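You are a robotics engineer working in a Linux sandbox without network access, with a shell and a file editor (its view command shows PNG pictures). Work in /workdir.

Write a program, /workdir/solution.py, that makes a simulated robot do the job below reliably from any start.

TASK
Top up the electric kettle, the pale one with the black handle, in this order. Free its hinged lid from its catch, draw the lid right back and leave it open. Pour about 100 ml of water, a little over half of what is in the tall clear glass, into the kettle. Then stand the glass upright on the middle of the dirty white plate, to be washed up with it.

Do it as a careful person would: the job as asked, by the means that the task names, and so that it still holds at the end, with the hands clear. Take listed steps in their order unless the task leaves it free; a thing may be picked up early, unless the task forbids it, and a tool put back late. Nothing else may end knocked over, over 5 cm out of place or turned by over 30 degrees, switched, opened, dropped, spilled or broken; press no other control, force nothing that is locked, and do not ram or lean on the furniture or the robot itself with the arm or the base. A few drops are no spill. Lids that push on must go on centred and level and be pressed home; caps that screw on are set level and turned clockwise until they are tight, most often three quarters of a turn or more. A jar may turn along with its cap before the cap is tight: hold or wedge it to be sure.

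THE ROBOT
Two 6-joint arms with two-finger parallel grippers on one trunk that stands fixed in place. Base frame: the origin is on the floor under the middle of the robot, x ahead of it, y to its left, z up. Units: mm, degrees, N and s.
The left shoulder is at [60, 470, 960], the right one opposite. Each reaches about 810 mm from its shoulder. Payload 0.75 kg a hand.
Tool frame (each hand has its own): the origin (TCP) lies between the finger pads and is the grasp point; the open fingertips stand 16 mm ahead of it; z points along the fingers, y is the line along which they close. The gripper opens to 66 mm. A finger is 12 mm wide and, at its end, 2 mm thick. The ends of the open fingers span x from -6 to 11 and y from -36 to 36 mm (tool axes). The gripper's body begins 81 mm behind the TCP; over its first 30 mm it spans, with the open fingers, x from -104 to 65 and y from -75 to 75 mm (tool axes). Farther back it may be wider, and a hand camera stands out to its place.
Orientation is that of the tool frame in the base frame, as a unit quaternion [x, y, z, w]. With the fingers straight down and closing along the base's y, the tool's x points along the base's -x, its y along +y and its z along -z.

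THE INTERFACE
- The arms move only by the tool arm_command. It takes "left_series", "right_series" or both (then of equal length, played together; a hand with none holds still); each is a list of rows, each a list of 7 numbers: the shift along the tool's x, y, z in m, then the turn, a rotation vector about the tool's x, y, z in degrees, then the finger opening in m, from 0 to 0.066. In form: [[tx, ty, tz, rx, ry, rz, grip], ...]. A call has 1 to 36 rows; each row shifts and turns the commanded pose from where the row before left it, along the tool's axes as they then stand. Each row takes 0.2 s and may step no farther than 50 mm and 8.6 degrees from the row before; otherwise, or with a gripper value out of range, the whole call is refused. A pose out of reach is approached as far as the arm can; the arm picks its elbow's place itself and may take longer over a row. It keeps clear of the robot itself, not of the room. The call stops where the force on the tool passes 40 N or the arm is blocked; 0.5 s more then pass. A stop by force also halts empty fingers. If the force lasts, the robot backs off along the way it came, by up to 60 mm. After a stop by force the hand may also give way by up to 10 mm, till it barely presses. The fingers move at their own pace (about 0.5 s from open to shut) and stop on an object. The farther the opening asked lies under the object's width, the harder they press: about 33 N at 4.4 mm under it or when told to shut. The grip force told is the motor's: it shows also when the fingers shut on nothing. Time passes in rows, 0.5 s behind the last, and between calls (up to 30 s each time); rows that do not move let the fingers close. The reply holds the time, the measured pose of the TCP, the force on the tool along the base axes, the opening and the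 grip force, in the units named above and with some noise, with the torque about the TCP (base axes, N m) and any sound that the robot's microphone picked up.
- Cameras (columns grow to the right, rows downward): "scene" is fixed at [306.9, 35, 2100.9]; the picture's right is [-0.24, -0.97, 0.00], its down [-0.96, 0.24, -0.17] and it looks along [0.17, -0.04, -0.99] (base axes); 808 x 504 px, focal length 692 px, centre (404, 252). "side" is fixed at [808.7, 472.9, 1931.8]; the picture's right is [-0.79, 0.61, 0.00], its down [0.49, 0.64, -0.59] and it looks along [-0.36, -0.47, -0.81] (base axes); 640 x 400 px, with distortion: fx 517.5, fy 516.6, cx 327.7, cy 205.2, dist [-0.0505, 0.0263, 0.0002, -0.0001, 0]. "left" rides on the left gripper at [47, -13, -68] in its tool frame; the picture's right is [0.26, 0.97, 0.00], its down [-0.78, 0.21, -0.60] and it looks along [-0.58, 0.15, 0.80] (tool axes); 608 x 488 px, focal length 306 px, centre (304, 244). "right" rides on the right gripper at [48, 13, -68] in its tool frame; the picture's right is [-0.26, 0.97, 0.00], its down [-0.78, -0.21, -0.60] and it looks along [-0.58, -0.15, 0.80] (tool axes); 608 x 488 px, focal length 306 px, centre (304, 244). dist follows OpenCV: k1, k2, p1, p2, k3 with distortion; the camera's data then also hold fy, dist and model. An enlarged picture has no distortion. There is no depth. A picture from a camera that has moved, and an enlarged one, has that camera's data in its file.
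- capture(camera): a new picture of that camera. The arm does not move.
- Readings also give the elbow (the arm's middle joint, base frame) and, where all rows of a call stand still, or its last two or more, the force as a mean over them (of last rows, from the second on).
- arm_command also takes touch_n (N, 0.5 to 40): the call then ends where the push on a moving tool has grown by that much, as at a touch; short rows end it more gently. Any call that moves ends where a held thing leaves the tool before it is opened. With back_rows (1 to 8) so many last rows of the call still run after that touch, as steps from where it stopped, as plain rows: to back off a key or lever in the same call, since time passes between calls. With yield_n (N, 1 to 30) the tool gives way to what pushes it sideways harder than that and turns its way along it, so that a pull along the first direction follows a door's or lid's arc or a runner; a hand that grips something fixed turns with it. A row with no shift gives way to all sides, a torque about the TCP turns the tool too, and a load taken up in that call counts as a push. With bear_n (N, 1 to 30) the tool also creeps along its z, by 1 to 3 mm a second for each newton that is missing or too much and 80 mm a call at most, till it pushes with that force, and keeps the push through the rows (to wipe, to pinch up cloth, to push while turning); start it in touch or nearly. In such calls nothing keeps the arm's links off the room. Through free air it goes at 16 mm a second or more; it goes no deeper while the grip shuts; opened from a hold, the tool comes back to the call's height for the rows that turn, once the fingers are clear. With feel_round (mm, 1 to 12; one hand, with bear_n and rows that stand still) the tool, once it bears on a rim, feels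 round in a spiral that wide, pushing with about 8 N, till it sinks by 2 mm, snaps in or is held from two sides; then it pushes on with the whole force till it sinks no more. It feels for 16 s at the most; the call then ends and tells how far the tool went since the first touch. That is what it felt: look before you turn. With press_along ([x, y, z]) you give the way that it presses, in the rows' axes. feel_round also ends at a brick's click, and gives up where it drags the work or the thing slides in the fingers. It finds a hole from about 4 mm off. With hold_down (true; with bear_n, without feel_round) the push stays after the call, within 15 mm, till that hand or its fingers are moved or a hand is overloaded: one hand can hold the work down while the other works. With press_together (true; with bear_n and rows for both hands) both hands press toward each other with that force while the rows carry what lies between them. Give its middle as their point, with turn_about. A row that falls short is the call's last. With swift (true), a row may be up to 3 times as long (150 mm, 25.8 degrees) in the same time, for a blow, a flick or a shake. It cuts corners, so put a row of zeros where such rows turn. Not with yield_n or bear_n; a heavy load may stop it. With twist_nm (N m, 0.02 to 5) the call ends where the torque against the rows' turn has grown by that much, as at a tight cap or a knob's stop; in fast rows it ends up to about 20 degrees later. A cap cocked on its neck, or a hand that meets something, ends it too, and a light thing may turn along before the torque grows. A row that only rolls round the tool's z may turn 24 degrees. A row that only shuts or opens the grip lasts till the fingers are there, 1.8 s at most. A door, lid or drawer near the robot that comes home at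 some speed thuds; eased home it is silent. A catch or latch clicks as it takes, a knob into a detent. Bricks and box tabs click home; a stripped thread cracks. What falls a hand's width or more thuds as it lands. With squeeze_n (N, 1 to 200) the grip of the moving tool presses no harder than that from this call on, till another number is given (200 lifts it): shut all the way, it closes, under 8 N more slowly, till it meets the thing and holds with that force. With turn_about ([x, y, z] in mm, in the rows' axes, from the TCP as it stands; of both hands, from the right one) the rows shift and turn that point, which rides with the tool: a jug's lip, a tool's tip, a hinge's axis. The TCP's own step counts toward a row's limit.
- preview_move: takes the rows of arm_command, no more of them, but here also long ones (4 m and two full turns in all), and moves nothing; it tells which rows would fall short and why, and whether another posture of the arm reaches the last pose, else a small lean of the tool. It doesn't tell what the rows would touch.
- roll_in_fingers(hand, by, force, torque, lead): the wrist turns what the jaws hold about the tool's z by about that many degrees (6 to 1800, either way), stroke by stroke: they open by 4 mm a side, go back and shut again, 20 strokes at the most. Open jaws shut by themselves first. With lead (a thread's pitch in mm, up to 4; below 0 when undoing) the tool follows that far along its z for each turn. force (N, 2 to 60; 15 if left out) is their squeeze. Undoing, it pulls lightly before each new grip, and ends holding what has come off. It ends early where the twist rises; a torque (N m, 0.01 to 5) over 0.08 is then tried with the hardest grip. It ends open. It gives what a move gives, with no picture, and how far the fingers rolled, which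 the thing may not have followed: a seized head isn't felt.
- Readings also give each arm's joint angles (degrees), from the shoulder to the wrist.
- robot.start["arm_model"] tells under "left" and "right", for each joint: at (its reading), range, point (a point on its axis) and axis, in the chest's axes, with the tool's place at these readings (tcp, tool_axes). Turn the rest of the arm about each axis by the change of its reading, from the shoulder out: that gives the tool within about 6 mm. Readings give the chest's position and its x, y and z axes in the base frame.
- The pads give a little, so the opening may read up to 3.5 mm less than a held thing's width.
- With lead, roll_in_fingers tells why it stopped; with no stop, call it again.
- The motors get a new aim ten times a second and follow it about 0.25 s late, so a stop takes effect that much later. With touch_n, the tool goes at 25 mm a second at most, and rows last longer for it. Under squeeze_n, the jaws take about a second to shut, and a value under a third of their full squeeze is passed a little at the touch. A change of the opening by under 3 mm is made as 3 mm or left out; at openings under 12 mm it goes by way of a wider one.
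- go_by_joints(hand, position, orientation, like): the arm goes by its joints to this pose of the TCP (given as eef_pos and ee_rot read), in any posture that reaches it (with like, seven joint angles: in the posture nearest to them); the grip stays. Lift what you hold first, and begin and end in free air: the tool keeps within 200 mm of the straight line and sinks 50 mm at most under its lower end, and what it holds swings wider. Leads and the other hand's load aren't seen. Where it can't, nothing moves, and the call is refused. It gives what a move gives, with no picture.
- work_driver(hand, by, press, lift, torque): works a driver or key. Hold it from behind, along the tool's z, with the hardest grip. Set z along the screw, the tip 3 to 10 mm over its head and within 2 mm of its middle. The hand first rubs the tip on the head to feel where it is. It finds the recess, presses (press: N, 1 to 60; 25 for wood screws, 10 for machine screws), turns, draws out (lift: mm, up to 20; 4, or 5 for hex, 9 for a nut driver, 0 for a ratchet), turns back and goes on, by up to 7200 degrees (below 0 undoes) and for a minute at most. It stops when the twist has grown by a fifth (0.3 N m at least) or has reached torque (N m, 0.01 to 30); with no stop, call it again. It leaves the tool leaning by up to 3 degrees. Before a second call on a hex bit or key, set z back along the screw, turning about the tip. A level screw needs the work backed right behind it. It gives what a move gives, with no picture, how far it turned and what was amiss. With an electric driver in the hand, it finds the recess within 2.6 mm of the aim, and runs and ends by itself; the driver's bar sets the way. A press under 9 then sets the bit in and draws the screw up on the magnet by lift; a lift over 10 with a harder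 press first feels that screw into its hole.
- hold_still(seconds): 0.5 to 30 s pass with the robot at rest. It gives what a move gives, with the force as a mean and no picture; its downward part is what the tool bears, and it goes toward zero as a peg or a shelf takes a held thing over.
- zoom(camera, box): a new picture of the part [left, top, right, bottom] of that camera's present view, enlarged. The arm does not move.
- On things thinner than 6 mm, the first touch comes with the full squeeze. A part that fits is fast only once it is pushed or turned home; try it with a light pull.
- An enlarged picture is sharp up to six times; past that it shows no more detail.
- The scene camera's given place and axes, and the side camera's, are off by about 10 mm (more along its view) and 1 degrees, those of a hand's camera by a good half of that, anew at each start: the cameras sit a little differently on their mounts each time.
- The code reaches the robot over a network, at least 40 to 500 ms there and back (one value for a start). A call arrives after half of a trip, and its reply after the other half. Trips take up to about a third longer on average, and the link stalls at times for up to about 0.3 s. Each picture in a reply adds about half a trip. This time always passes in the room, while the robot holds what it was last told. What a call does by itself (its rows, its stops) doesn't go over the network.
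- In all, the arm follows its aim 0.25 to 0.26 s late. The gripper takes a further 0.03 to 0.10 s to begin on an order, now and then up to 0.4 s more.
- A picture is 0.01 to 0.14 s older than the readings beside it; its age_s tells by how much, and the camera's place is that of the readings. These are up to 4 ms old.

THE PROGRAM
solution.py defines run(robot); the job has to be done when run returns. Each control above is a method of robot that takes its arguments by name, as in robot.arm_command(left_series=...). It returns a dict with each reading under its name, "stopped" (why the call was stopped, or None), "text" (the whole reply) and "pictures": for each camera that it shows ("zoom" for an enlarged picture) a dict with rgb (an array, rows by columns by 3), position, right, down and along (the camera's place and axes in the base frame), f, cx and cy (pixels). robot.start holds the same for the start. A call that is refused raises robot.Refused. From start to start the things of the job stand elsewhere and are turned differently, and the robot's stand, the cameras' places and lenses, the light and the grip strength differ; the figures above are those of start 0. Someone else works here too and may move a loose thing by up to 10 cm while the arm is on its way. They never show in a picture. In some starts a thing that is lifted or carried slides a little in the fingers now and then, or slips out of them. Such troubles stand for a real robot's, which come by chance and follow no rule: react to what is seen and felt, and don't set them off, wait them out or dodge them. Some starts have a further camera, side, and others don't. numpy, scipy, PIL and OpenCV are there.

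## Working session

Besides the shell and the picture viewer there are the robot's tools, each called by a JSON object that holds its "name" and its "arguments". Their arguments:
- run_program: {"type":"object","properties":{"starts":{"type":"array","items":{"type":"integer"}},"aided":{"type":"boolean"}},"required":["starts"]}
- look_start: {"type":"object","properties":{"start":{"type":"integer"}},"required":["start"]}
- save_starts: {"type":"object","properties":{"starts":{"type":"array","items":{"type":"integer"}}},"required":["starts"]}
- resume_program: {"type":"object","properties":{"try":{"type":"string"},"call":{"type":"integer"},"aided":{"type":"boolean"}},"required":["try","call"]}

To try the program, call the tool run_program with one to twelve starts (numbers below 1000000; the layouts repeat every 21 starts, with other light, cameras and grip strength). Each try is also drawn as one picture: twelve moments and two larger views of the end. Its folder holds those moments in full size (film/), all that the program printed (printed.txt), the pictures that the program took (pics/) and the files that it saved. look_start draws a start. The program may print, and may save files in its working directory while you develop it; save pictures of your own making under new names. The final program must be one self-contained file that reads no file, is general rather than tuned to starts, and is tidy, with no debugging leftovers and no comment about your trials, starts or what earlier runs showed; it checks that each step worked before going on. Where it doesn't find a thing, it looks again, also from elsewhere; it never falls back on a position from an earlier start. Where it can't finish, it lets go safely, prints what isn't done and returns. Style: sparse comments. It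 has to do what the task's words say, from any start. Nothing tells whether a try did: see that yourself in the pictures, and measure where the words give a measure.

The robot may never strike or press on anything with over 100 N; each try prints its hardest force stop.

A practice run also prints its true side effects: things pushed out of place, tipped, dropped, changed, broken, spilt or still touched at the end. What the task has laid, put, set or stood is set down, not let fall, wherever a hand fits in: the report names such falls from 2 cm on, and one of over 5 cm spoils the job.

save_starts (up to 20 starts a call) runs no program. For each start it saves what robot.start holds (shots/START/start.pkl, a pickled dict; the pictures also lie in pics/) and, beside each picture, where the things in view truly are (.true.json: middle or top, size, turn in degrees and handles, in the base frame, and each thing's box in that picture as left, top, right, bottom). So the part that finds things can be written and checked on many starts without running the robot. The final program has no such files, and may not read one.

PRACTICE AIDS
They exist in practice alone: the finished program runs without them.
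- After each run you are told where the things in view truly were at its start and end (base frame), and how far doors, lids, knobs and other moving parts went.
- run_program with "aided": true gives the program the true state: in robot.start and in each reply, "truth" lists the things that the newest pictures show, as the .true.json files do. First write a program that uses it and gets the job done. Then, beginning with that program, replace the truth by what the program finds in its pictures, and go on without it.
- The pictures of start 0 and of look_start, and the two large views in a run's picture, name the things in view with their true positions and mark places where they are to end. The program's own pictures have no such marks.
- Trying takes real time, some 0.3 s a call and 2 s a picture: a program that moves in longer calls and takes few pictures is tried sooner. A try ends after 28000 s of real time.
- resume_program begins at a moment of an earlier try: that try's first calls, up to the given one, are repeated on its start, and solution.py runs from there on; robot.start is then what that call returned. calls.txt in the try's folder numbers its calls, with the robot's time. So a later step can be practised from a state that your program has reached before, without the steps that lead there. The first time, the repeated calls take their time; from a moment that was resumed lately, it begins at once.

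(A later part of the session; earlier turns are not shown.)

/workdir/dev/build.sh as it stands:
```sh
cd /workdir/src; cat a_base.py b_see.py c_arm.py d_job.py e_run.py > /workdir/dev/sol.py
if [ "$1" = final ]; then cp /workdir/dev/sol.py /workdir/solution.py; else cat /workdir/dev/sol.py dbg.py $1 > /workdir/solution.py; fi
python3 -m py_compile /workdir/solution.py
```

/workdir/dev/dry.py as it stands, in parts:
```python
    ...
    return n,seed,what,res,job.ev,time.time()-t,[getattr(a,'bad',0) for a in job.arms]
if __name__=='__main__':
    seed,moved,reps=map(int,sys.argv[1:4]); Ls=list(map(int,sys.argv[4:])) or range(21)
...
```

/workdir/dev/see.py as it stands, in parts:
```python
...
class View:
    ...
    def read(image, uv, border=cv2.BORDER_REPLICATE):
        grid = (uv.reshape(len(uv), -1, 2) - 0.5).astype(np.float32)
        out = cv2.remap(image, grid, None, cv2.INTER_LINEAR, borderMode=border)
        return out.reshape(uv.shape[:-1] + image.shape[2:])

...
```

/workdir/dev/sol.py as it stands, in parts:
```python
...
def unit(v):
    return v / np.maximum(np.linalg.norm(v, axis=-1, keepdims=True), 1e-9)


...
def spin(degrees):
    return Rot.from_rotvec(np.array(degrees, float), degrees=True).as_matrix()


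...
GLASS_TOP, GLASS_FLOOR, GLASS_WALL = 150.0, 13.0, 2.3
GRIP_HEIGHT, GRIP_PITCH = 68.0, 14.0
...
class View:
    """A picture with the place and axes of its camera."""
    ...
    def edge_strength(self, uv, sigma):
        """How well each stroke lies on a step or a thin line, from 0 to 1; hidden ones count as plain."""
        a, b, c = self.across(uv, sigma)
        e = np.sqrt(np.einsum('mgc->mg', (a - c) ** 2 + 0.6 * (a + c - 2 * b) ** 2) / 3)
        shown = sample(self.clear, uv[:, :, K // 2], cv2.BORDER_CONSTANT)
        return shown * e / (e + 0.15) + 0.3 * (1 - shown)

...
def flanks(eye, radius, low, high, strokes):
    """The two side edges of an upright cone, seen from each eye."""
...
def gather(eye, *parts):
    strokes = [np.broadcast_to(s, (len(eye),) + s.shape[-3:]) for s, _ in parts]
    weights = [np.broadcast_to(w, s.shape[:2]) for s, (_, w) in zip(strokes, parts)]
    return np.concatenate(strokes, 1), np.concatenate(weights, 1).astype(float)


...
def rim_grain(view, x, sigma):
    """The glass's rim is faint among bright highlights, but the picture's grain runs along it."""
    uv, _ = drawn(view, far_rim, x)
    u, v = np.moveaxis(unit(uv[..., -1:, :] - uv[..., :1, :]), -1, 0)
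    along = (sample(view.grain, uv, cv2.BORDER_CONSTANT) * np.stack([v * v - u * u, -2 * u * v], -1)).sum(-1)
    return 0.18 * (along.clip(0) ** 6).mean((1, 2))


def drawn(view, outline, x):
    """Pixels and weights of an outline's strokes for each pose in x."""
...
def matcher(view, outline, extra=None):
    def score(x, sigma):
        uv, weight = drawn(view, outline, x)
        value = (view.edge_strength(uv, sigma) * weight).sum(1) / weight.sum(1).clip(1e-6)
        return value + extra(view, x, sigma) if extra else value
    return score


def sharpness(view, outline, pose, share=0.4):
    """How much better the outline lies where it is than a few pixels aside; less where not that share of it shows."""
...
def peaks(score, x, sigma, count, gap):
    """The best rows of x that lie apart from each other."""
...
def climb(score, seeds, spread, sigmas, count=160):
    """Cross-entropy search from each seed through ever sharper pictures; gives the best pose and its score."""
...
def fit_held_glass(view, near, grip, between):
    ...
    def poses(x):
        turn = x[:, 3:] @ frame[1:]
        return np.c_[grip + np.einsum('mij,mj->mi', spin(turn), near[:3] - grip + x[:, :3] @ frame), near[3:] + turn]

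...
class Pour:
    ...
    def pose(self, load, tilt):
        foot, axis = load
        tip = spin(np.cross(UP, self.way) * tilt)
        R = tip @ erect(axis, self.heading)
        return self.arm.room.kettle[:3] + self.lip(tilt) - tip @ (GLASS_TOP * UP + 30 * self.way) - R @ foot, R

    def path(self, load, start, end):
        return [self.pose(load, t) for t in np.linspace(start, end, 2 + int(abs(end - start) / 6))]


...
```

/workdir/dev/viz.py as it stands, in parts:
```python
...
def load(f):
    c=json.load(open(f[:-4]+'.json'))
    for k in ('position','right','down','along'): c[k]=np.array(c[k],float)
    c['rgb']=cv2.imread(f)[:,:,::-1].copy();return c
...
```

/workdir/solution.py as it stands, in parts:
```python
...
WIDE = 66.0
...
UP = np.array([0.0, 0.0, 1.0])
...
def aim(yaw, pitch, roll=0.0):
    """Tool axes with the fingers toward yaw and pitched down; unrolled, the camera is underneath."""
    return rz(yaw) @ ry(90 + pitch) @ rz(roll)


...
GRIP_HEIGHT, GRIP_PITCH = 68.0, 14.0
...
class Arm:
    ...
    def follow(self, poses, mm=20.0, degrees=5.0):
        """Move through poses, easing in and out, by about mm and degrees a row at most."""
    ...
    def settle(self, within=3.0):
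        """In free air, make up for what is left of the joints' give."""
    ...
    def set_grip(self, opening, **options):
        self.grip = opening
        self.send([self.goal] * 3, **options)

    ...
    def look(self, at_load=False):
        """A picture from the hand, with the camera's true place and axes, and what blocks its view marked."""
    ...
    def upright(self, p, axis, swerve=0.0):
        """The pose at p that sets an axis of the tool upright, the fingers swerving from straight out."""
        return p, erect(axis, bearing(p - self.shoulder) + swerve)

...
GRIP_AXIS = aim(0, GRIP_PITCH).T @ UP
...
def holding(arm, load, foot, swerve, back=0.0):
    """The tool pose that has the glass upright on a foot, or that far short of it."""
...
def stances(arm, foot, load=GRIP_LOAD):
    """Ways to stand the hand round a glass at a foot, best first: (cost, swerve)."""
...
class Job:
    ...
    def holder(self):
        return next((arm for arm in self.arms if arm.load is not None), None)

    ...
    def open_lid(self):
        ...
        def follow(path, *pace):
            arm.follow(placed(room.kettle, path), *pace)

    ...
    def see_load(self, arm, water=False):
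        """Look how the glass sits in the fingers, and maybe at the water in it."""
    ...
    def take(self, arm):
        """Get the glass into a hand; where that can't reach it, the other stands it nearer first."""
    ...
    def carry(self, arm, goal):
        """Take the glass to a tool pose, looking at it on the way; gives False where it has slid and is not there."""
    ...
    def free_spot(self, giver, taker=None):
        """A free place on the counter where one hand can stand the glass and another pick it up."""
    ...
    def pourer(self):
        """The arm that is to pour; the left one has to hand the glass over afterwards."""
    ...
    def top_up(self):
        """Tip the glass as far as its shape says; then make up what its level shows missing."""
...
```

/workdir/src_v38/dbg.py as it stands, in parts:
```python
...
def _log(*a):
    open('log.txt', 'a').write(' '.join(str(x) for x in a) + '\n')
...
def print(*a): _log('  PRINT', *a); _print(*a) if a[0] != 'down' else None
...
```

View /workdir/pics/z.png

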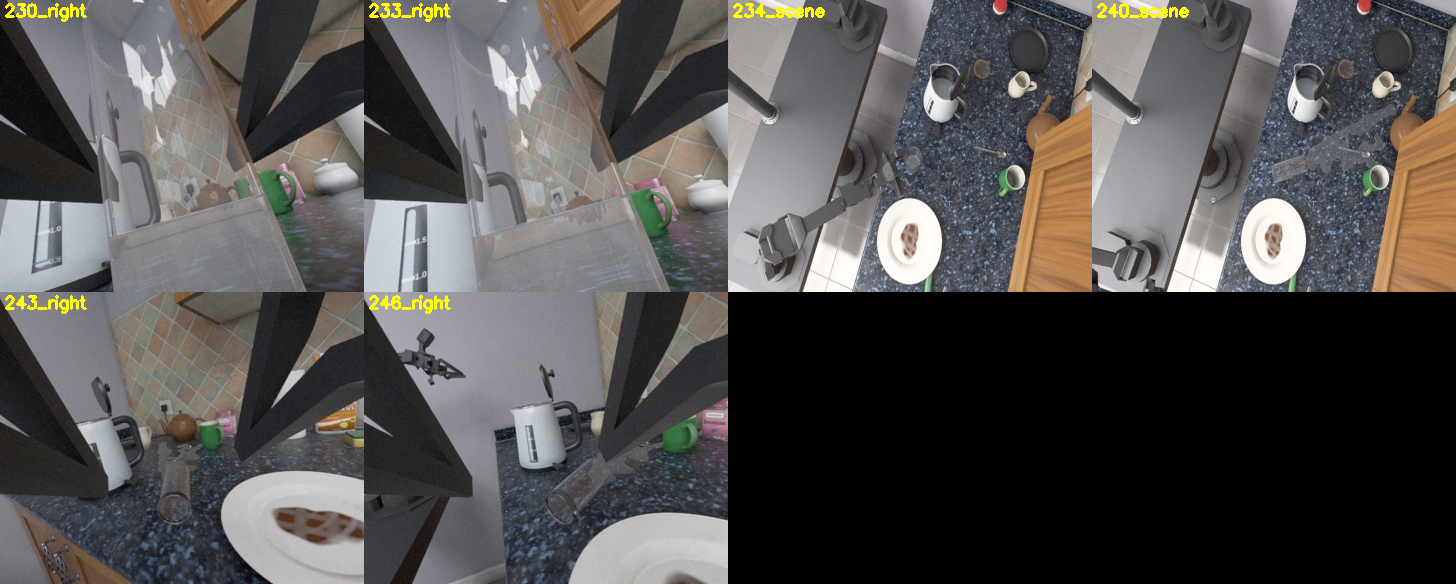

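```bash
cd /workdir/dev; ls -t | head -30 | tr '\n' ' '; cat s1.py 2>/dev/null; python3 - <<E
import pickle
D=pickle.load(open('slide_neg.pkl','rb')); print(len(D)); d=D[5]; print({k:(v if k!='view' else list(v)) for k,v in d.items()})
E
cat viz.py | head -60
```

```text
slide_pos.pkl s2.py slide_neg.pkl s1.py slips2.py slips.py pp.py sol.py ih7.py dry.py ih6.py inhand5.pkl ih5.py x_tilt.py ih4.py inhand.pkl ih3.py ih2.py inhand.py k13.py k12.py k11.py k10.py k9.pkl k9.py k8.pkl k8.py k7.npy k7.py k6.pkl # held views with the load believed before them
import sys,glob,pickle,json; sys.path.insert(0,'/workdir/dev')
import numpy as np, cv2
from sol import *
out=[]
for d in sorted(glob.glob('/workdir/runs/03[0-9]_*')):
    try: L=pickle.load(open(d+'/views.pkl','rb'))
    except Exception: continue
    load=GRIP_LOAD; look=None
    for r in L:
        if r['name']=='look': look=r
        if r['name']=='glass_outline': load=GRIP_LOAD
        if r['name']=='held_outline':
            p,R=look['p'],look['R']; new=(R.T@(r['pose'][:3]-p),R.T@spin(r['pose'][3:])@UP)
            out.append(dict(run=d[14:],n=r['n'],view={k:r[k] for k in ('png','f','centre','eye','axes','clear')},p=p,R=R,before=load,after=new)); load=new
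print(len(out)); pickle.dump(out,open('slide_neg.pkl','wb'))
1315
{'run': '030_start1012', 'n': 49, 'view': ['png', 'f', 'centre', 'eye', 'axes', 'clear'], 'p': array([ 350.67481173,  319.77488244, 1228.63851616]), 'R': array([[-0.13684137,  0.84820667,  0.51168339],
       [ 0.24578602,  0.52946259, -0.81194741],
       [-0.95961642,  0.01465663, -0.28092973]]), 'before': (array([62.52173641,  0.26884094, 18.73858532]), array([-0.97980835,  0.002105  , -0.19992793])), 'after': (array([62.72498965, -0.43098157, 20.21818467]), array([-0.97712201,  0.00673183, -0.21257295]))}
import json,numpy as np,cv2
def load(f):
    c=json.load(open(f[:-4]+'.json'))
    for k in ('position','right','down','along'): c[k]=np.array(c[k],float)
    c['rgb']=cv2.imread(f)[:,:,::-1].copy();return c
def proj(c,P):
    d=np.asarray(P,float)-c['position'];z=d@c['along']
    return np.stack([c['cx']+c['f']*(d@c['right'])/z,c['cy']+c['f']*(d@c['down'])/z],-1)
def circ(x,y,z,r,n=60):
    t=np.linspace(0,2*np.pi,n);return np.stack([x+r*np.cos(t),y+r*np.sin(t),z+0*t],-1)
def draw(im,uv,col=(0,255,0),s=1):
    for u,v in np.asarray(uv).reshape(-1,2):
        if abs(u)<1e4 and abs(v)<1e4: cv2.circle(im,(int(u*s),int(v*s)),1,col,-1)
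def grid(ims,cols,out='/workdir/pics/z.png'):
    h=max(i.shape[0] for i in ims);w=max(i.shape[1] for i in ims)
    W=np.zeros((h*((len(ims)+cols-1)//cols),w*cols,3),np.uint8)
    for k,i in enumerate(ims):
        if i.ndim==2: i=np.dstack([i]*3)
        W[k//cols*h:k//cols*h+i.shape[0],k%cols*w:k%cols*w+i.shape[1]]=np.clip(i,0,255)
    cv2.imwrite(out,W[:,:,::-1])
def rect(c,o,ex,ey,x0,x1,y0,y1,s,gridmm=10):
    xs=np.arange(x0,x1,1/s);ys=np.arange(y1,y0,-1/s)
    P=np.asarray(o,float)+xs[None,:,None]*np.asarray(ex,float)+ys[:,None,None]*np.asarray(ey,float)
    uv=(proj(c,P)-.5).astype(np.float32)
    im=cv2.remap(c['rgb'],uv[...,0],uv[...,1],cv2.INTER_CUBIC)
    if gridmm:
        for x in range(int(np.ceil(x0/gridmm))*gridmm,int(x1),gridmm):
            for y in range(int(np.ceil(y0/gridmm))*gridmm,int(y1),gridmm):
                cv2.circle(im,(int((x-x0)*s),int((y1-y)*s)),2 if x%50==0 and y%50==0 else 1,(255,0,0) if x==0 or y==0 else (0,255,0),-1)
            if x%20==0: cv2.putText(im,str(x),(int((x-x0)*s)-8,12),0,.4,(255,255,0))
        for y in range(int(np.ceil(y0/20))*20,int(y1),20): cv2.putText(im,str(y),(0,int((y1-y)*s)+4),0,.4,(255,255,0))
    return im
def gam(im,g=.6): return (255*(im/255.)**g).astype(np.uint8)
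```

```bash
cd /workdir; cat > dev/x_hang.py <<'E'

# dev: pictures of the glass held high up
_HANG = []
def _collect(job, arm, rng):
    room = job.room
    spot = job.free_spot(arm)
    sw = stances(arm, spot, arm.load)[0][1]
    job.carry(arm, holding(arm, arm.load, spot + 30 * UP, sw))
    good = arm.load
    for h in (100, 118, 132, 142, 148, 152, 68):
        h += rng.uniform(-3, 3) * (h > 68)
        lean, back = (rng.uniform(-14, 14), rng.uniform(-2, 5)) if h > 68 else (0, 0)
        load = arm.load
        arm.follow([holding(arm, load, spot + 10 * UP, sw)], 10); arm.settle()
        arm.follow([holding(arm, load, spot - 5 * UP, sw)], 3)
        arm.load, room.held, room.glass = None, False, np.r_[spot, 0, 0, 0]
        arm.set_grip(WIDE)
        axis = aim(0, GRIP_PITCH + lean).T @ UP
        new = (np.array([2.0, 0, 3 + back]) - h * axis, axis)
        arm.follow([holding(arm, new, spot, sw)], 6, 2); arm.settle(2)
        arm.set_grip(0)
        _log('HANG', h, lean, back, arm.opening)
        arm.load, room.held = new, True
        if h == 68: break
        for k, (up, dsw, tilt) in enumerate(((22, 0, 0), (30, 14, 1), (45, -14, 1))):
            p, R = holding(arm, new, spot + up * UP, sw + dsw)
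            if tilt: R = arm.upright(p, GRIP_AXIS, sw + dsw)[1]
            arm.follow([(p, R)], 8, 3)
            view = arm.look(at_load=True)
            _HANG.append(dict(view=dict(png=cv2.imencode('.png', view.rgb)[1], f=view.f, centre=view.centre, eye=view.eye, axes=view.axes, clear=np.packbits(view.clear > 0)),
                              p=arm.p, R=arm.R, before=good, after=new, T=_T.get('tall glass'), h=h, tipped=job.tipped))
        arm.follow([holding(arm, new, spot + 22 * UP, sw)], 8, 3)
    arm.follow([holding(arm, arm.load, spot + 50 * UP, sw)], 10)
    job.see_load(arm)

def _run(robot):
    job = Job(robot); rng = np.random.default_rng(int(abs(robot.start['pictures']['scene']['position'][0] * 10)))
    try:
        job.open_lid()
        arm = job.pourer(); job.take(arm)
        _collect(job, arm, rng)
        job.top_up()
        _collect(job, job.holder(), rng)
    finally:
        _pk.dump(_HANG, open('hang.pkl', 'wb'))
E
sh dev/build.sh /workdir/dev/x_hang.py; python3 -c "import ast;ast.parse(open('solution.py').read())"
```

```text
(no output)
```

{"name": "run_program", "arguments": {"starts": [0,7,3,18], "aided": true}}

```text
start 0: the program ran to its end; ended at 370 s after 182 calls; force stops 0; side effects: none; picture: runs/039_start0/film.png
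truly, at the start (base frame, mm): kettle lid middle [582.0, 210.0, 1109.0], turned to -0.0 degrees (shut 0.0, open 82.0); tall glass middle [626.0, -21.0, 985.0], turned -46.0 degrees; electric kettle middle [588.0, 182.0, 1008.0], turned -76.0 degrees; plate top [558.0, -247.0, 916.0], turned -84.0 degrees; dinner plate middle [558.0, -247.0, 922.0], turned -84.0 degrees
truly, at the end (base frame, mm): kettle lid middle [595.0, 159.0, 1166.0], turned to 82.0 degrees (shut 0.0, open 82.0); tall glass middle [536.0, 2.0, 985.0], turned -43.0 degrees; electric kettle middle [589.0, 180.0, 1008.0], turned -76.0 degrees; plate top [558.0, -247.0, 916.0], turned -84.0 degrees; kettle switch middle [502.0, 133.0, 932.0], turned to 0.0 degrees (shut 0.0, open 14.0); dinner plate middle [558.0, -247.0, 922.0], turned -84.0 degrees; teaspoon middle [880.0, 130.0, 917.0], turned 5.0 degrees
truly, parts that move: kettle lid turns from 0 (shut) to 82 (open) degrees: -0 at the start, -0 to 82 on the way, 82 at the end; kettle switch turns from 0 (shut) to 14 (open) degrees: -0 at the start, -0 to -0 on the way, 0 at the end; cutlery drawer slides from 0 (shut) to 420 (open) mm: 0 at the start, 0 to 0 on the way, 0 at the end; second store cupboard door turns from 0 (shut) to 92 (open) degrees: 0 at the start, 0 to 0 on the way, 0 at the end
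Traceback (most recent call last):
  File "solution.py", line 1834, in run
    try: _run(_Spy(robot))
         ~~~~^^^^^^^^^^^^^
  File "solution.py", line 1877, in _run
    _collect(job, arm, rng)
    ~~~~~~~~^^^^^^^^^^^^^^^
  File "solution.py", line 1856, in _collect
    arm.follow([holding(arm, new, spot, sw)], 6, 2); arm.settle(2)
                                                     ~~~~~~~~~~^^^
  File "solution.py", line 1762, in g
    try: r = f(self, *a, **k)
             ~^^^^^^^^^^^^^^^
  File "solution.py", line 868, in settle
    raise Trouble(f'the {self.name} hand is not where it was sent')
<run_path>.Trouble: the left hand is not where it was sent

swing_lid:l! swing_lid:l grasp:r set_down:r grasp:l TROUBLE the left hand is not where it was sent

start 7: the program ran to its end; ended at 484 s after 279 calls; force stops 0; side effects: glass is still touched; picture: runs/039_start7/film.png
truly, at the start (base frame, mm): kettle lid middle [367.0, 38.0, 1109.0], turned to -0.0 degrees (shut 0.0, open 82.0); tall glass middle [519.0, -167.0, 985.0], turned 144.0 degrees; electric kettle middle [390.0, 54.0, 1008.0], turned 37.0 degrees; plate top [430.0, -370.0, 916.0], turned -90.0 degrees; dinner plate middle [430.0, -370.0, 922.0], turned -90.0 degrees; dial middle [570.0, 570.0, 958.0], turned to 0.0 degrees (shut 0.0, open 355.0); dish brush middle [560.0, -555.0, 930.0], turned -82.0 degrees; kitchen timer middle [570.0, 570.0, 927.0], turned -65.0 degrees; fork middle [625.0, -555.0, 921.0], turned -87.0 degrees; cutlery drawer middle [489.0, -468.0, 774.0], slid to 0.0 (shut 0.0, open 420.0)
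truly, at the end (base frame, mm): kettle lid middle [404.0, 69.0, 1166.0], turned to 82.0 degrees (shut 0.0, open 82.0); tall glass middle [525.0, -139.0, 1021.0], turned 143.0 degrees; electric kettle middle [387.0, 55.0, 1008.0], turned 38.0 degrees; plate top [430.0, -370.0, 916.0], turned -90.0 degrees; kettle switch middle [465.0, -7.0, 932.0], turned to 0.0 degrees (shut 0.0, open 14.0); dinner plate middle [430.0, -370.0, 922.0], turned -90.0 degrees; teaspoon middle [680.0, 30.0, 917.0], turned 5.0 degrees; mug middle [770.0, -60.0, 957.0], turned -115.0 degrees; dial middle [570.0, 570.0, 958.0], turned to 0.0 degrees (shut 0.0, open 355.0); kitchen timer middle [570.0, 570.0, 927.0], turned -65.0 degrees; sugar bowl lid middle [930.0, -170.0, 986.0], turned -90.0 degrees; cutlery drawer middle [489.0, -468.0, 774.0], slid to 0.0 (shut 0.0, open 420.0); sugar bowl middle [930.0, -170.0, 942.0], turned -90.0 degrees; lid middle [940.0, -50.0, 1017.0], turned -86.0 degrees; kitchen roll middle [930.0, -295.0, 1025.0], turned -90.0 degrees
truly, parts that move: kettle lid turns from 0 (shut) to 82 (open) degrees: -0 at the start, -0 to 82 on the way, 82 at the end; dial turns from 0 (shut) to 355 (open) degrees: 0 at the start, 0 to 0 on the way, 0 at the end; cutlery drawer slides from 0 (shut) to 420 (open) mm: 0 at the start, 0 to 0 on the way, 0 at the end; kettle switch turns from 0 (shut) to 14 (open) degrees: -0 at the start, -0 to -0 on the way, 0 at the end
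Traceback (most recent call last):
  File "solution.py", line 1834, in run
    try: _run(_Spy(robot))
         ~~~~^^^^^^^^^^^^^
  File "solution.py", line 1879, in _run
    _collect(job, job.holder(), rng)
    ~~~~~~~~^^^^^^^^^^^^^^^^^^^^^^^^
  File "solution.py", line 1864, in _collect
    arm.follow([(p, R)], 8, 3)
    ~~~~~~~~~~^^^^^^^^^^^^^^^^
  File "solution.py", line 1762, in g
    try: r = f(self, *a, **k)
             ~^^^^^^^^^^^^^^^
  File "solution.py", line 861, in follow
    self.send(rows)
    ~~~~~~~~~^^^^^^
  File "solution.py", line 1824, in _s2
    try: _send(self, part, **o)
         ~~~~~^^^^^^^^^^^^^^^^^
  File "solution.py", line 844, in send
    self.note(self.robot.arm_command(**{self.name + '_series': rows[i:i + 36]}, **options))
    ~~~~~~~~~^^^^^^^^^^^^^^^^^^^^^^^^^^^^^^^^^^^^^^^^^^^^^^^^^^^^^^^^^^^^^^^^^^^^^^^^^^^^^^
  File "solution.py", line 1782, in _n2
    return _note(self, reply)
  File "solution.py", line 713, in note
    self.give_up(Short(f'the {self.name} arm fell short'))
    ~~~~~~~~~~~~^^^^^^^^^^^^^^^^^^^^^^^^^^^^^^^^^^^^^^^^^^
  File "solution.py", line 718, in give_up
    raise trouble
<run_path>.Short: the right arm fell short

swing_lid:l grasp:r 175ml tip:r 68ml(t78.5 m67) 68ml(t78.5 m67) TROUBLE the right arm fell short

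start 3: the program ran to its end; ended at 221 s after 120 calls; force stops 0; side effects: glass tipped; glass is still touched; picture: runs/039_start3/film.png
truly, at the start (base frame, mm): kettle lid middle [585.0, 238.0, 1109.0], turned to -0.0 degrees (shut 0.0, open 82.0); tall glass middle [559.0, 33.0, 985.0], turned 123.0 degrees; electric kettle middle [609.0, 223.0, 1008.0], turned -30.0 degrees; plate top [580.0, -220.0, 916.0], turned -90.0 degrees; dinner plate middle [580.0, -220.0, 922.0], turned -90.0 degrees
truly, at the end (base frame, mm): kettle lid middle [632.0, 211.0, 1166.0], turned to 81.9 degrees (shut 0.0, open 82.0); tall glass middle [537.0, 4.0, 1016.0], turned 128.0 degrees; electric kettle middle [613.0, 222.0, 1008.0], turned -30.0 degrees; plate top [580.0, -220.0, 916.0], turned -90.0 degrees; kettle switch middle [585.0, 126.0, 932.0], turned to 0.0 degrees (shut 0.0, open 14.0); dinner plate middle [580.0, -220.0, 922.0], turned -90.0 degrees; teaspoon middle [830.0, 180.0, 917.0], turned 5.0 degrees; mug middle [920.0, 90.0, 957.0], turned -115.0 degrees
truly, parts that move: kettle lid turns from 0 (shut) to 82 (open) degrees: -0 at the start, -0 to 81.9 on the way, 81.9 at the end; kettle switch turns from 0 (shut) to 14 (open) degrees: -0 at the start, -0 to -0 on the way, 0 at the end
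Traceback (most recent call last):
  File "solution.py", line 1834, in run
    try: _run(_Spy(robot))
         ~~~~^^^^^^^^^^^^^
  File "solution.py", line 1877, in _run
    _collect(job, arm, rng)
    ~~~~~~~~^^^^^^^^^^^^^^^
  File "solution.py", line 1864, in _collect
    arm.follow([(p, R)], 8, 3)
    ~~~~~~~~~~^^^^^^^^^^^^^^^^
  File "solution.py", line 1762, in g
    try: r = f(self, *a, **k)
             ~^^^^^^^^^^^^^^^
  File "solution.py", line 861, in follow
    self.send(rows)
    ~~~~~~~~~^^^^^^
  File "solution.py", line 1824, in _s2
    try: _send(self, part, **o)
         ~~~~~^^^^^^^^^^^^^^^^^
  File "solution.py", line 844, in send
    self.note(self.robot.arm_command(**{self.name + '_series': rows[i:i + 36]}, **options))
    ~~~~~~~~~^^^^^^^^^^^^^^^^^^^^^^^^^^^^^^^^^^^^^^^^^^^^^^^^^^^^^^^^^^^^^^^^^^^^^^^^^^^^^^
  File "solution.py", line 1782, in _n2
    return _note(self, reply)
  File "solution.py", line 713, in note
    self.give_up(Short(f'the {self.name} arm fell short'))
    ~~~~~~~~~~~~^^^^^^^^^^^^^^^^^^^^^^^^^^^^^^^^^^^^^^^^^^
  File "solution.py", line 718, in give_up
    raise trouble
<run_path>.Short: the left arm fell short

swing_lid:l grasp:l TROUBLE the left arm fell short

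start 18: the program ran to its end; ended at 262 s after 140 calls; force stops 1, the hardest at 40 N; side effects: glass is still touched; picture: runs/039_start18/film.png
truly, at the start (base frame, mm): kettle lid middle [475.0, 115.0, 1109.0], turned to -0.0 degrees (shut 0.0, open 82.0); tall glass middle [441.0, -75.0, 985.0], turned -99.0 degrees; electric kettle middle [476.0, 143.0, 1008.0], turned 88.0 degrees; plate top [430.0, -320.0, 916.0], turned -90.0 degrees; dinner plate middle [430.0, -320.0, 922.0], turned -90.0 degrees; dish brush middle [560.0, -505.0, 930.0], turned -82.0 degrees; dial middle [570.0, 620.0, 958.0], turned to 0.0 degrees (shut 0.0, open 355.0); kitchen timer middle [570.0, 620.0, 927.0], turned -65.0 degrees; fork middle [625.0, -505.0, 921.0], turned -87.0 degrees; cutlery drawer middle [489.0, -418.0, 774.0], slid to 0.0 (shut 0.0, open 420.0)
truly, at the end (base frame, mm): kettle lid middle [477.0, 165.0, 1166.0], turned to 82.0 degrees (shut 0.0, open 82.0); tall glass middle [436.0, -78.0, 987.0], turned -106.0 degrees; electric kettle middle [476.0, 143.0, 1008.0], turned 87.0 degrees; plate top [430.0, -320.0, 916.0], turned -90.0 degrees; dinner plate middle [430.0, -320.0, 922.0], turned -90.0 degrees; kettle switch middle [574.0, 162.0, 932.0], turned to 0.0 degrees (shut 0.0, open 14.0); teaspoon middle [680.0, 80.0, 917.0], turned 5.0 degrees; mug middle [770.0, -10.0, 957.0], turned -115.0 degrees; dial middle [570.0, 620.0, 958.0], turned to 0.0 degrees (shut 0.0, open 355.0); kitchen timer middle [570.0, 620.0, 927.0], turned -65.0 degrees; cutlery drawer middle [489.0, -418.0, 774.0], slid to 0.0 (shut 0.0, open 420.0)
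truly, parts that move: kettle lid turns from 0 (shut) to 82 (open) degrees: -0 at the start, -0 to 82 on the way, 82 at the end; dial turns from 0 (shut) to 355 (open) degrees: 0 at the start, 0 to 0 on the way, 0 at the end; cutlery drawer slides from 0 (shut) to 420 (open) mm: 0 at the start, 0 to 0 on the way, 0 at the end; kettle switch turns from 0 (shut) to 14 (open) degrees: -0 at the start, -0 to -0 on the way, 0 at the end
Traceback (most recent call last):
  File "solution.py", line 1834, in run
    try: _run(_Spy(robot))
         ~~~~^^^^^^^^^^^^^
  File "solution.py", line 1877, in _run
    _collect(job, arm, rng)
    ~~~~~~~~^^^^^^^^^^^^^^^
  File "solution.py", line 1850, in _collect
    arm.follow([holding(arm, load, spot + 10 * UP, sw)], 10); arm.settle()
                                                              ~~~~~~~~~~^^
  File "solution.py", line 1762, in g
    try: r = f(self, *a, **k)
             ~^^^^^^^^^^^^^^^
  File "solution.py", line 876, in settle
    self.send([self.goal])
    ~~~~~~~~~^^^^^^^^^^^^^
  File "solution.py", line 1824, in _s2
    try: _send(self, part, **o)
         ~~~~~^^^^^^^^^^^^^^^^^
  File "solution.py", line 844, in send
    self.note(self.robot.arm_command(**{self.name + '_series': rows[i:i + 36]}, **options))
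    ~~~~~~~~~^^^^^^^^^^^^^^^^^^^^^^^^^^^^^^^^^^^^^^^^^^^^^^^^^^^^^^^^^^^^^^^^^^^^^^^^^^^^^^
  File "solution.py", line 1782, in _n2
    return _note(self, reply)
  File "solution.py", line 711, in note
    self.give_up(Trouble(f'the {self.name} arm {stopped}'))
    ~~~~~~~~~~~~^^^^^^^^^^^^^^^^^^^^^^^^^^^^^^^^^^^^^^^^^^^
  File "solution.py", line 718, in give_up
    raise trouble
<run_path>.Trouble: the right arm stopped in row 1 (right hand): the force on the tool passed its limit at 40 N (the readings are from after the stop); the commanded pose is now the measured one

swing_lid:l grasp:r TROUBLE the right arm stopped in row 1 (right hand): the force on the tool passed its limit at 40 N (the readi
```

```bash
cd /workdir; for s in 0 7 3 18; do echo == $s; awk '/HANG/{f=1} f' runs/039_start$s/log.txt | grep -v look | tail -9 | cut -c1-220; tail -4 runs/039_start$s/log.txt | head -0; python3 -c "
import pickle;D=pickle.load(open('runs/039_start$s/hang.pkl','rb'));print(len(D),[round(d['h']) for d in D])"; done; grep -v look runs/039_start0/log.txt | grep -B8 TROUBLE | cut -c1-200
```

```text
== 0
    arm.follow([holding(arm, new, spot, sw)], 6, 2); arm.settle(2)
                                                     ~~~~~~~~~~^^^
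  File "solution.py", line 1762, in g
    try: r = f(self, *a, **k)
             ~^^^^^^^^^^^^^^^
  File "solution.py", line 868, in settle
    raise Trouble(f'the {self.name} hand is not where it was sent')
<run_path>.Trouble: the left hand is not where it was sent

3 [102, 102, 102]
== 7
  File "solution.py", line 1782, in _n2
    return _note(self, reply)
  File "solution.py", line 713, in note
    self.give_up(Short(f'the {self.name} arm fell short'))
    ~~~~~~~~~~~~^^^^^^^^^^^^^^^^^^^^^^^^^^^^^^^^^^^^^^^^^^
  File "solution.py", line 718, in give_up
    raise trouble
<run_path>.Short: the right arm fell short

23 [100, 100, 100, 115, 115, 115, 133, 133, 133, 144, 144, 144, 147, 147, 147, 150, 150, 150, 102, 102, 102, 118, 118]
== 3
  File "solution.py", line 1782, in _n2
    return _note(self, reply)
  File "solution.py", line 713, in note
    self.give_up(Short(f'the {self.name} arm fell short'))
    ~~~~~~~~~~~~^^^^^^^^^^^^^^^^^^^^^^^^^^^^^^^^^^^^^^^^^^
  File "solution.py", line 718, in give_up
    raise trouble
<run_path>.Short: the left arm fell short

2 [103, 103]
== 18
  File "solution.py", line 1782, in _n2
    return _note(self, reply)
  File "solution.py", line 711, in note
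    self.give_up(Trouble(f'the {self.name} arm {stopped}'))
    ~~~~~~~~~~~~^^^^^^^^^^^^^^^^^^^^^^^^^^^^^^^^^^^^^^^^^^^
  File "solution.py", line 718, in give_up
    raise trouble
<run_path>.Trouble: the right arm stopped in row 1 (right hand): the force on the tool passed its limit at 40 N (the readings are from after the stop); the commanded pose is now the measured one

6 [103, 103, 103, 116, 116, 116]
  -> follow ('left', ([-56.9,  33.7,  71.7,  86.1,  42.1, -98.4]), ([-1. ,  0.6,  4. ]))
  -> follow ('left', ([ -46.7,   26. ,   83.6,  131.6,    7.2, -133.5]), ([ 0.7,  0.2, -7.7]))
  -> follow ('left', ([ -52.3,   28.2,   81.4,  100.5,   24.5, -108.1]), ([-2.1,  0.5, 11.6]))
  -> follow ('left', ([ -52.4,   28.4,   81.8,  103.6,   25. , -111.1]), ([-1.9,  0.1, 23.2]))
  -> settle ('left', ([ -52.6,   28.6,   82.7,  105.6,   25.7, -113. ]), ([-3.4,  1.2, 17.5]), ([-0.1,  1.9, -0.2]), 'lead', ([ 3.8, 58.9, 33.3]))
  -> follow ('left', ([ -52.6,   28.9,   83.5,  108.7,   26. , -116.3]), ([-3.9,  1. , 27.5]))
  -> set_grip 66.1
  -> follow ('left', ([ -52.7,   35.2,   87.9,  130.5,   34.2, -138.1]), ([ -2.2,   1.8, -49.8]))
  TROUBLE in settle the left hand is not where it was sent
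```

```bash
cd /workdir/dev; python3 - <<'E'
import glob,re,numpy as np
num=lambda s:[float(x) for x in re.findall(r'-?\d+\.?\d*(?:e[-+]?\d+)?',s)]
L=[];S=[]
for d in sorted(glob.glob('/workdir/runs/03[0-7]_*')):
    try: T=open(d+'/log.txt').read().split('\n')
    except Exception: continue
    for l in T:
        if '-> settle' in l: L.append(num(l.split('lead')[1]))
        if 'held_outline' in l: S.append(num(l.split('sharp')[1])[0])
L=np.abs(np.array(L))/10; print(len(L)); print(np.percentile(L,[50,90,99,100],axis=0)); print(np.sort(S)[:30])
E
cat > s3.py <<'E'
import sys,glob,pickle; sys.path.insert(0,'/workdir/dev')
import numpy as np, cv2
import sol
from sol import *
def mk(v):
    V=View(dict(rgb=cv2.imdecode(v['png'],1),f=v['f'],cx=v['centre'][0],cy=v['centre'][1],position=v['eye'],right=v['axes'][:,0],down=v['axes'][:,1],along=v['axes'][:,2]))
    V.clear=np.unpackbits(v['clear'])[:V.clear.size].reshape(V.clear.shape).astype(np.float32); return V
def pos():
    D=pickle.load(open('/workdir/dev/slide_pos.pkl','rb'))
    for f in sorted(glob.glob('/workdir/runs/0*/hang.pkl')):
        for i,d in enumerate(pickle.load(open(f,'rb'))): d['run']=f.split('/')[3]; d['n']=i; D.append(d)
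    return D
def near(d,load):
    p,R=d['p'],d['R']; axis=R@load[1]; lean=unit(np.cross(UP,axis))*np.degrees(np.arccos(axis[2].clip(-1,1)))
    return np.r_[p+R@load[0],lean]
def desc(d,pose):
    p,R=d['p'],d['R']; f,a=R.T@(pose[:3]-p),R.T@spin(pose[3:])@UP
    return -f@a, np.degrees(np.arcsin(-a[2]))-GRIP_PITCH
def above_rim(eye,x): return gather(eye, flanks(eye, glass_radius, GLASS_TOP+6, GLASS_TOP+46, 4))
def make(w=0.0,lean=18,step=1.5,rg=1):
  def extra(view,x,sigma):
    uv,wt=drawn(view,above_rim,x)
    return rg*rim_grain(view,x,sigma)-w*(view.edge_strength(uv,sigma).mean(1)-0.3).clip(0)
  def fit(view, near, grip, between):
    score, axis = matcher(view, held_outline, extra if w else rim_grain), spin(near[3:]) @ UP
    between = unit(between - axis * (between @ axis))
    frame = np.array([axis, between, np.cross(axis, between)])
    height = (grip - near[:3]) @ axis
    def poses(x):
        turn = x[:, 3:] @ frame[1:]
        return np.c_[grip + np.einsum('mij,mj->mi', spin(turn), near[:3] - grip + x[:, :3] @ frame), near[3:] + turn]
    def likely(x, sigma):
        change = np.log1p((x / [4, 1, 4, 1.5, 1]) ** 2) @ [2, 1, 1, 1, 1]
        beyond = height - x[:, 0] - (height - x[:, 0]).clip(GRIP_HEIGHT + 1, GLASS_TOP + 13)
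        return score(poses(x), sigma) - 0.003 * change - 0.002 * beyond ** 2
    grid = np.array(list(itertools.product(np.arange(height-GLASS_TOP-13, 12, step), [0], range(-9, 10, 3), range(-lean, lean+1, 4), [0])))
    seeds = [np.zeros(5)] + peaks(likely, grid, 2, 8, 5)
    return poses(climb(likely, seeds, [1.5, 0.7, 2, 2, 0.7], (2, 1.3, 1))[0][None])[0]
  return fit
if __name__=='__main__':
    import time
    fits=[sol.fit_held_glass,make(0,16),make(0.25,16)]
    for d in pos():
        V=mk(d['view']); s=''
        if 'after' in d: s='true %5.1f %5.1f'%desc(d,near(d,d['after']))
        if d.get('T'): s+=' T %5.1f'%(d['p'][2]-d['T']['centre'][2]+75)
        for f in fits:
            t=time.time(); pose=f(V,near(d,d['before']),d['p'],d['R'][:,1]); s+=' | %5.1f %5.1f'%desc(d,pose)+' s%.2f'%sharpness(V,held_outline,pose)+' %.1fs'%(time.time()-t)
        print(d['run'],d['n'],s,flush=True)
E
python3 s3.py
```

```text
542
[[0.12   1.     0.43  ]
 [0.17   1.35   0.699 ]
 [0.2959 1.5918 0.9677]
 [0.46   1.85   1.33  ]]
[0.07 0.09 0.09 0.09 0.09 0.09 0.09 0.09 0.09 0.09 0.09 0.09 0.09 0.09
 0.09 0.09 0.09 0.1  0.1  0.1  0.1  0.1  0.1  0.1  0.1  0.1  0.1  0.1
 0.1  0.1 ]
038_start1083 226  | 110.3  15.1 s0.09 1.4s | 159.5   1.2 s0.21 1.5s | 159.5   1.2 s0.21 2.1s
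038_start1083 230  | 116.5  15.3 s0.09 1.6s | 161.3  16.2 s0.24 2.1s | 161.3  16.2 s0.24 2.1s
038_start1083 234  |  74.3  13.5 s0.10 1.0s | 161.8  16.4 s0.21 1.4s | 161.8  16.4 s0.21 1.5s
038_start1083 237  | 132.1  -7.8 s0.13 1.0s | 163.1  14.2 s0.25 1.3s | 163.1  14.2 s0.25 1.4s
039_start0 0 true 104.6   0.5 T 106.1 | 100.3  -1.0 s0.20 1.0s | 100.3  -1.0 s0.20 1.4s | 101.7   0.8 s0.23 1.5s
039_start0 1 true 104.6   0.5 T 138.6 | 132.5  -1.3 s0.19 1.2s | 132.5  -1.2 s0.19 2.0s | 132.2  -1.8 s0.18 2.0s
039_start0 2 true 104.6   0.5 T 139.0 | 132.9  -1.0 s0.21 1.4s | 132.8  -1.1 s0.21 1.5s | 132.9  -1.0 s0.21 2.0s
039_start18 0 true 105.9   1.4 T 106.3 | 106.8   2.5 s0.24 1.5s | 106.8   2.5 s0.24 1.5s | 106.8   2.5 s0.23 1.6s
039_start18 1 true 105.9   1.4 T 106.2 | 103.2   0.5 s0.16 1.3s | 103.2   0.5 s0.16 1.6s | 103.2   0.4 s0.16 1.5s
039_start18 2 true 105.9   1.4 T 106.4 | 102.4   0.0 s0.13 1.0s | 102.4   0.0 s0.13 2.0s | 102.4  -0.0 s0.13 2.2s
039_start18 3 true 117.7 -10.5 T 116.8 | 115.1  -9.8 s0.18 1.5s | 114.9 -10.1 s0.18 2.0s | 114.9 -10.1 s0.18 1.8s
039_start18 4 true 117.7 -10.5 T 151.2 |  81.6  -2.0 s0.09 1.1s | 147.9  -3.0 s0.16 1.8s | 148.0  -2.8 s0.16 1.9s
039_start18 5 true 117.7 -10.5 T 150.9 |  75.8  -0.7 s0.09 1.4s | 147.9  -2.5 s0.17 1.4s | 148.0  -2.4 s0.17 1.5s
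039_start3 0 true 106.2   9.8 T 106.6 | 101.5   9.2 s0.24 1.0s | 101.5   9.3 s0.24 1.4s | 101.5   9.3 s0.24 1.6s
039_start3 1 true 106.2   9.8 T 104.7 | 101.7   9.6 s0.22 1.1s | 101.7   9.5 s0.22 1.4s | 101.7   9.6 s0.21 1.6s
039_start7 0 true 103.9  -0.4 T 103.7 | 103.1  -0.1 s0.18 1.0s | 103.1  -0.0 s0.18 1.4s | 103.1  -0.2 s0.18 1.6s
039_start7 1 true 103.9  -0.4 T 104.0 | 102.3  -1.2 s0.16 1.2s | 103.0  -0.6 s0.15 1.4s | 103.0  -0.6 s0.15 1.6s
039_start7 2 true 103.9  -0.4 T 103.3 | 101.5  -1.0 s0.18 1.1s | 101.5  -1.0 s0.18 1.3s | 101.5  -1.0 s0.18 1.5s
039_start7 3 true 118.3  -0.0 T 119.5 | 119.5  -0.0 s0.17 1.0s | 119.4  -0.1 s0.17 1.3s | 119.4  -0.1 s0.17 1.8s
039_start7 4 true 118.3  -0.0 T 119.6 | 119.8   0.2 s0.18 1.3s | 119.7   0.2 s0.18 1.7s | 119.7   0.2 s0.18 1.5s
039_start7 5 true 118.3  -0.0 T 119.4 | 118.4  -0.3 s0.18 1.0s | 118.4  -0.3 s0.18 1.4s | 118.5  -0.3 s0.18 1.5s
039_start7 6 true 136.5   2.4 T 136.4 | 131.8  -0.3 s0.13 1.0s | 133.7   1.4 s0.15 1.3s | 133.7   1.3 s0.15 1.6s
039_start7 7 true 136.5   2.4 T 135.5 | 131.9  -0.2 s0.15 1.1s | 138.0   3.8 s0.18 1.4s | 138.0   3.8 s0.18 1.6s
039_start7 8 true 136.5   2.4 T 135.8 | 131.9   0.1 s0.13 1.1s | 136.2   3.2 s0.17 1.5s | 133.5   1.4 s0.14 1.6s
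039_start7 9 true 146.1 -11.5 T 144.7 |  85.4   0.9 s0.08 1.1s | 145.4  -8.2 s0.17 1.8s | 145.5  -8.3 s0.18 2.5s
039_start7 10 true 146.1 -11.5 T 144.0 | 100.1  -6.0 s0.09 1.6s | 146.5  -8.8 s0.17 1.9s | 142.2 -11.9 s0.13 2.5s
039_start7 11 true 146.1 -11.5 T 143.8 |  68.8   8.8 s0.06 1.0s | 142.2 -12.6 s0.21 1.3s | 142.2 -12.5 s0.21 1.6s
039_start7 12 true 149.8   5.3 T 149.7 | 122.1   0.9 s0.10 1.0s | 149.6   5.3 s0.21 1.4s | 149.6   5.3 s0.21 1.5s
039_start7 13 true 149.8   5.3 T 149.4 | 125.1   4.5 s0.09 1.1s | 150.0   5.2 s0.22 1.5s | 149.8   5.7 s0.22 1.8s
039_start7 14 true 149.8   5.3 T 148.8 | 120.4   2.9 s0.11 1.9s | 149.0   5.5 s0.18 2.3s | 149.0   5.5 s0.18 2.6s
039_start7 15 true 154.3   3.4 T 153.8 | 130.9   0.4 s0.09 1.9s | 153.8   3.1 s0.23 1.4s | 153.8   3.1 s0.23 2.0s
039_start7 16 true 154.3   3.4 T 152.7 |  72.0  13.7 s0.08 1.1s | 153.7   3.7 s0.21 1.7s | 153.7   3.7 s0.21 2.0s
039_start7 17 true 154.3   3.4 T 152.6 | 126.9  15.2 s0.09 1.4s | 153.2   3.6 s0.20 2.4s | 153.2   3.6 s0.20 2.9s
039_start7 18 true 104.0 -10.1 T 102.7 | 102.9  -7.1 s0.14 1.8s |  99.8 -10.6 s0.15 1.5s | 100.3 -10.3 s0.15 2.1s
039_start7 19 true 104.0 -10.1 T 103.7 | 101.6  -9.4 s0.15 1.2s | 100.7 -10.1 s0.16 1.6s | 100.7 -10.1 s0.16 1.9s
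039_start7 20 true 104.0 -10.1 T 103.9 | 100.6  -9.6 s0.15 1.1s | 100.6  -9.8 s0.15 1.5s | 100.6  -9.7 s0.15 1.9s
039_start7 21 true 121.3   9.9 T 123.1 | 117.7   7.3 s0.14 1.3s | 117.7   7.4 s0.14 1.5s | 117.7   7.4 s0.14 1.7s
039_start7 22 true 121.3   9.9 T 120.5 | 122.7  10.5 s0.17 1.1s | 122.7  10.6 s0.17 1.6s | 122.7  10.6 s0.18 1.8s
```

```bash
cd /workdir/dev; free -g | head -2; cat > s4.py <<'E'
import sys,pickle; sys.path.insert(0,'/workdir/dev')
from s3 import *
from multiprocessing import Pool
cv2.setNumThreads(1)
D=pickle.load(open('slide_neg.pkl','rb'))
f=make(0,16)
def one(i):
    d=D[i]; V=mk(d['view']); pose=f(V,near(d,d['before']),d['p'],d['R'][:,1])
    return i,desc(d,near(d,d['before'])),desc(d,near(d,d['after'])),desc(d,pose),sharpness(V,held_outline,pose),sharpness(V,held_outline,near(d,d['after']))
with Pool(2) as P:
    out=[]
    for r in P.imap(one,range(len(D)),8):
        out.append(r)
        if abs(r[2][0]-r[3][0])>6 or abs(r[2][1]-r[3][1])>4: print(D[r[0]]['run'],D[r[0]]['n'],r[0],np.round(r[1:4],1).tolist(),round(r[4],2),round(r[5],2),flush=True)
pickle.dump(out,open('s4.pkl','wb')); print('done')
E
OMP_NUM_THREADS=1 OPENBLAS_NUM_THREADS=1 timeout 3000 python3 s4.py
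```

```text
               total        used        free      shared  buff/cache   available
Mem:               3           0           3           0           0           3
030_start1012 66 13 [[68.9, -1.0], [63.6, -4.3], [70.1, -0.9]] 0.13 0.12
030_start1012 68 14 [[63.6, -4.3], [62.1, -4.4], [72.9, 1.3]] 0.16 0.12
030_start1015 55 53 [[66.6, -0.9], [62.2, -2.1], [69.0, -0.4]] 0.17 0.15
030_start1015 65 57 [[67.1, -0.6], [58.8, -3.2], [67.3, -0.7]] 0.15 0.16
030_start1018 71 96 [[69.9, -0.2], [65.1, -3.9], [72.4, -0.0]] 0.18 0.18
030_start1022 75 189 [[73.2, -1.7], [64.9, -2.4], [71.8, -1.4]] 0.12 0.1
031_start1028 60 298 [[69.9, -0.5], [59.7, -4.0], [71.0, 0.4]] 0.15 0.14
031_start1029 78 312 [[71.1, 1.0], [60.2, -4.1], [68.6, 0.2]] 0.12 0.12
031_start1032 43 368 [[69.3, 0.4], [60.7, -4.1], [68.6, -0.5]] 0.12 0.14
031_start1032 47 370 [[60.3, -2.7], [62.2, -6.6], [67.0, -1.5]] 0.12 0.09
031_start1032 49 371 [[62.2, -6.6], [65.4, -5.0], [71.6, 1.2]] 0.13 0.1
031_start1032 53 373 [[62.5, -4.0], [60.3, -4.9], [68.9, -0.4]] 0.16 0.13
031_start1032 55 374 [[60.3, -4.9], [56.7, -8.1], [68.3, -0.7]] 0.16 0.14
032_start70 77 455 [[68.5, -0.3], [59.5, -4.5], [68.7, -0.9]] 0.15 0.17
034_start1045 44 672 [[71.6, -0.2], [83.2, 4.0], [152.3, 4.4]] 0.24 0.12
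Still running in the background as job /tmp/bash_jobs.1000/77265eb81dab (pid 13323).
```

```bash
tail -n +18 /tmp/bash_jobs.1000/77265eb81dab/stdout
```

```text
035_start1081 61 1027 [[70.8, 0.2], [70.7, -0.0], [138.7, 7.0]] 0.23 0.14
035_start1102 60 1068 [[69.6, 0.1], [71.0, 0.4], [163.7, -0.1]] 0.15 0.13
036_start1073 66 1102 [[77.7, 0.9], [85.6, 3.3], [164.9, 8.7]] 0.1 0.11
036_start1081 71 1166 [[71.7, -0.4], [71.4, -0.3], [140.4, 6.8]] 0.25 0.13
036_start1081 73 1167 [[71.4, -0.3], [71.4, -0.3], [140.6, 7.2]] 0.25 0.14
036_start1081 77 1169 [[73.8, -0.8], [70.3, -0.8], [162.1, 3.7]] 0.18 0.13
037_start1073 74 1210 [[76.4, 1.9], [77.7, 2.5], [69.1, -0.7]] 0.12 0.1
037_start1073 80 1213 [[77.2, 3.3], [79.8, 4.2], [72.2, 0.6]] 0.16 0.14
done
```

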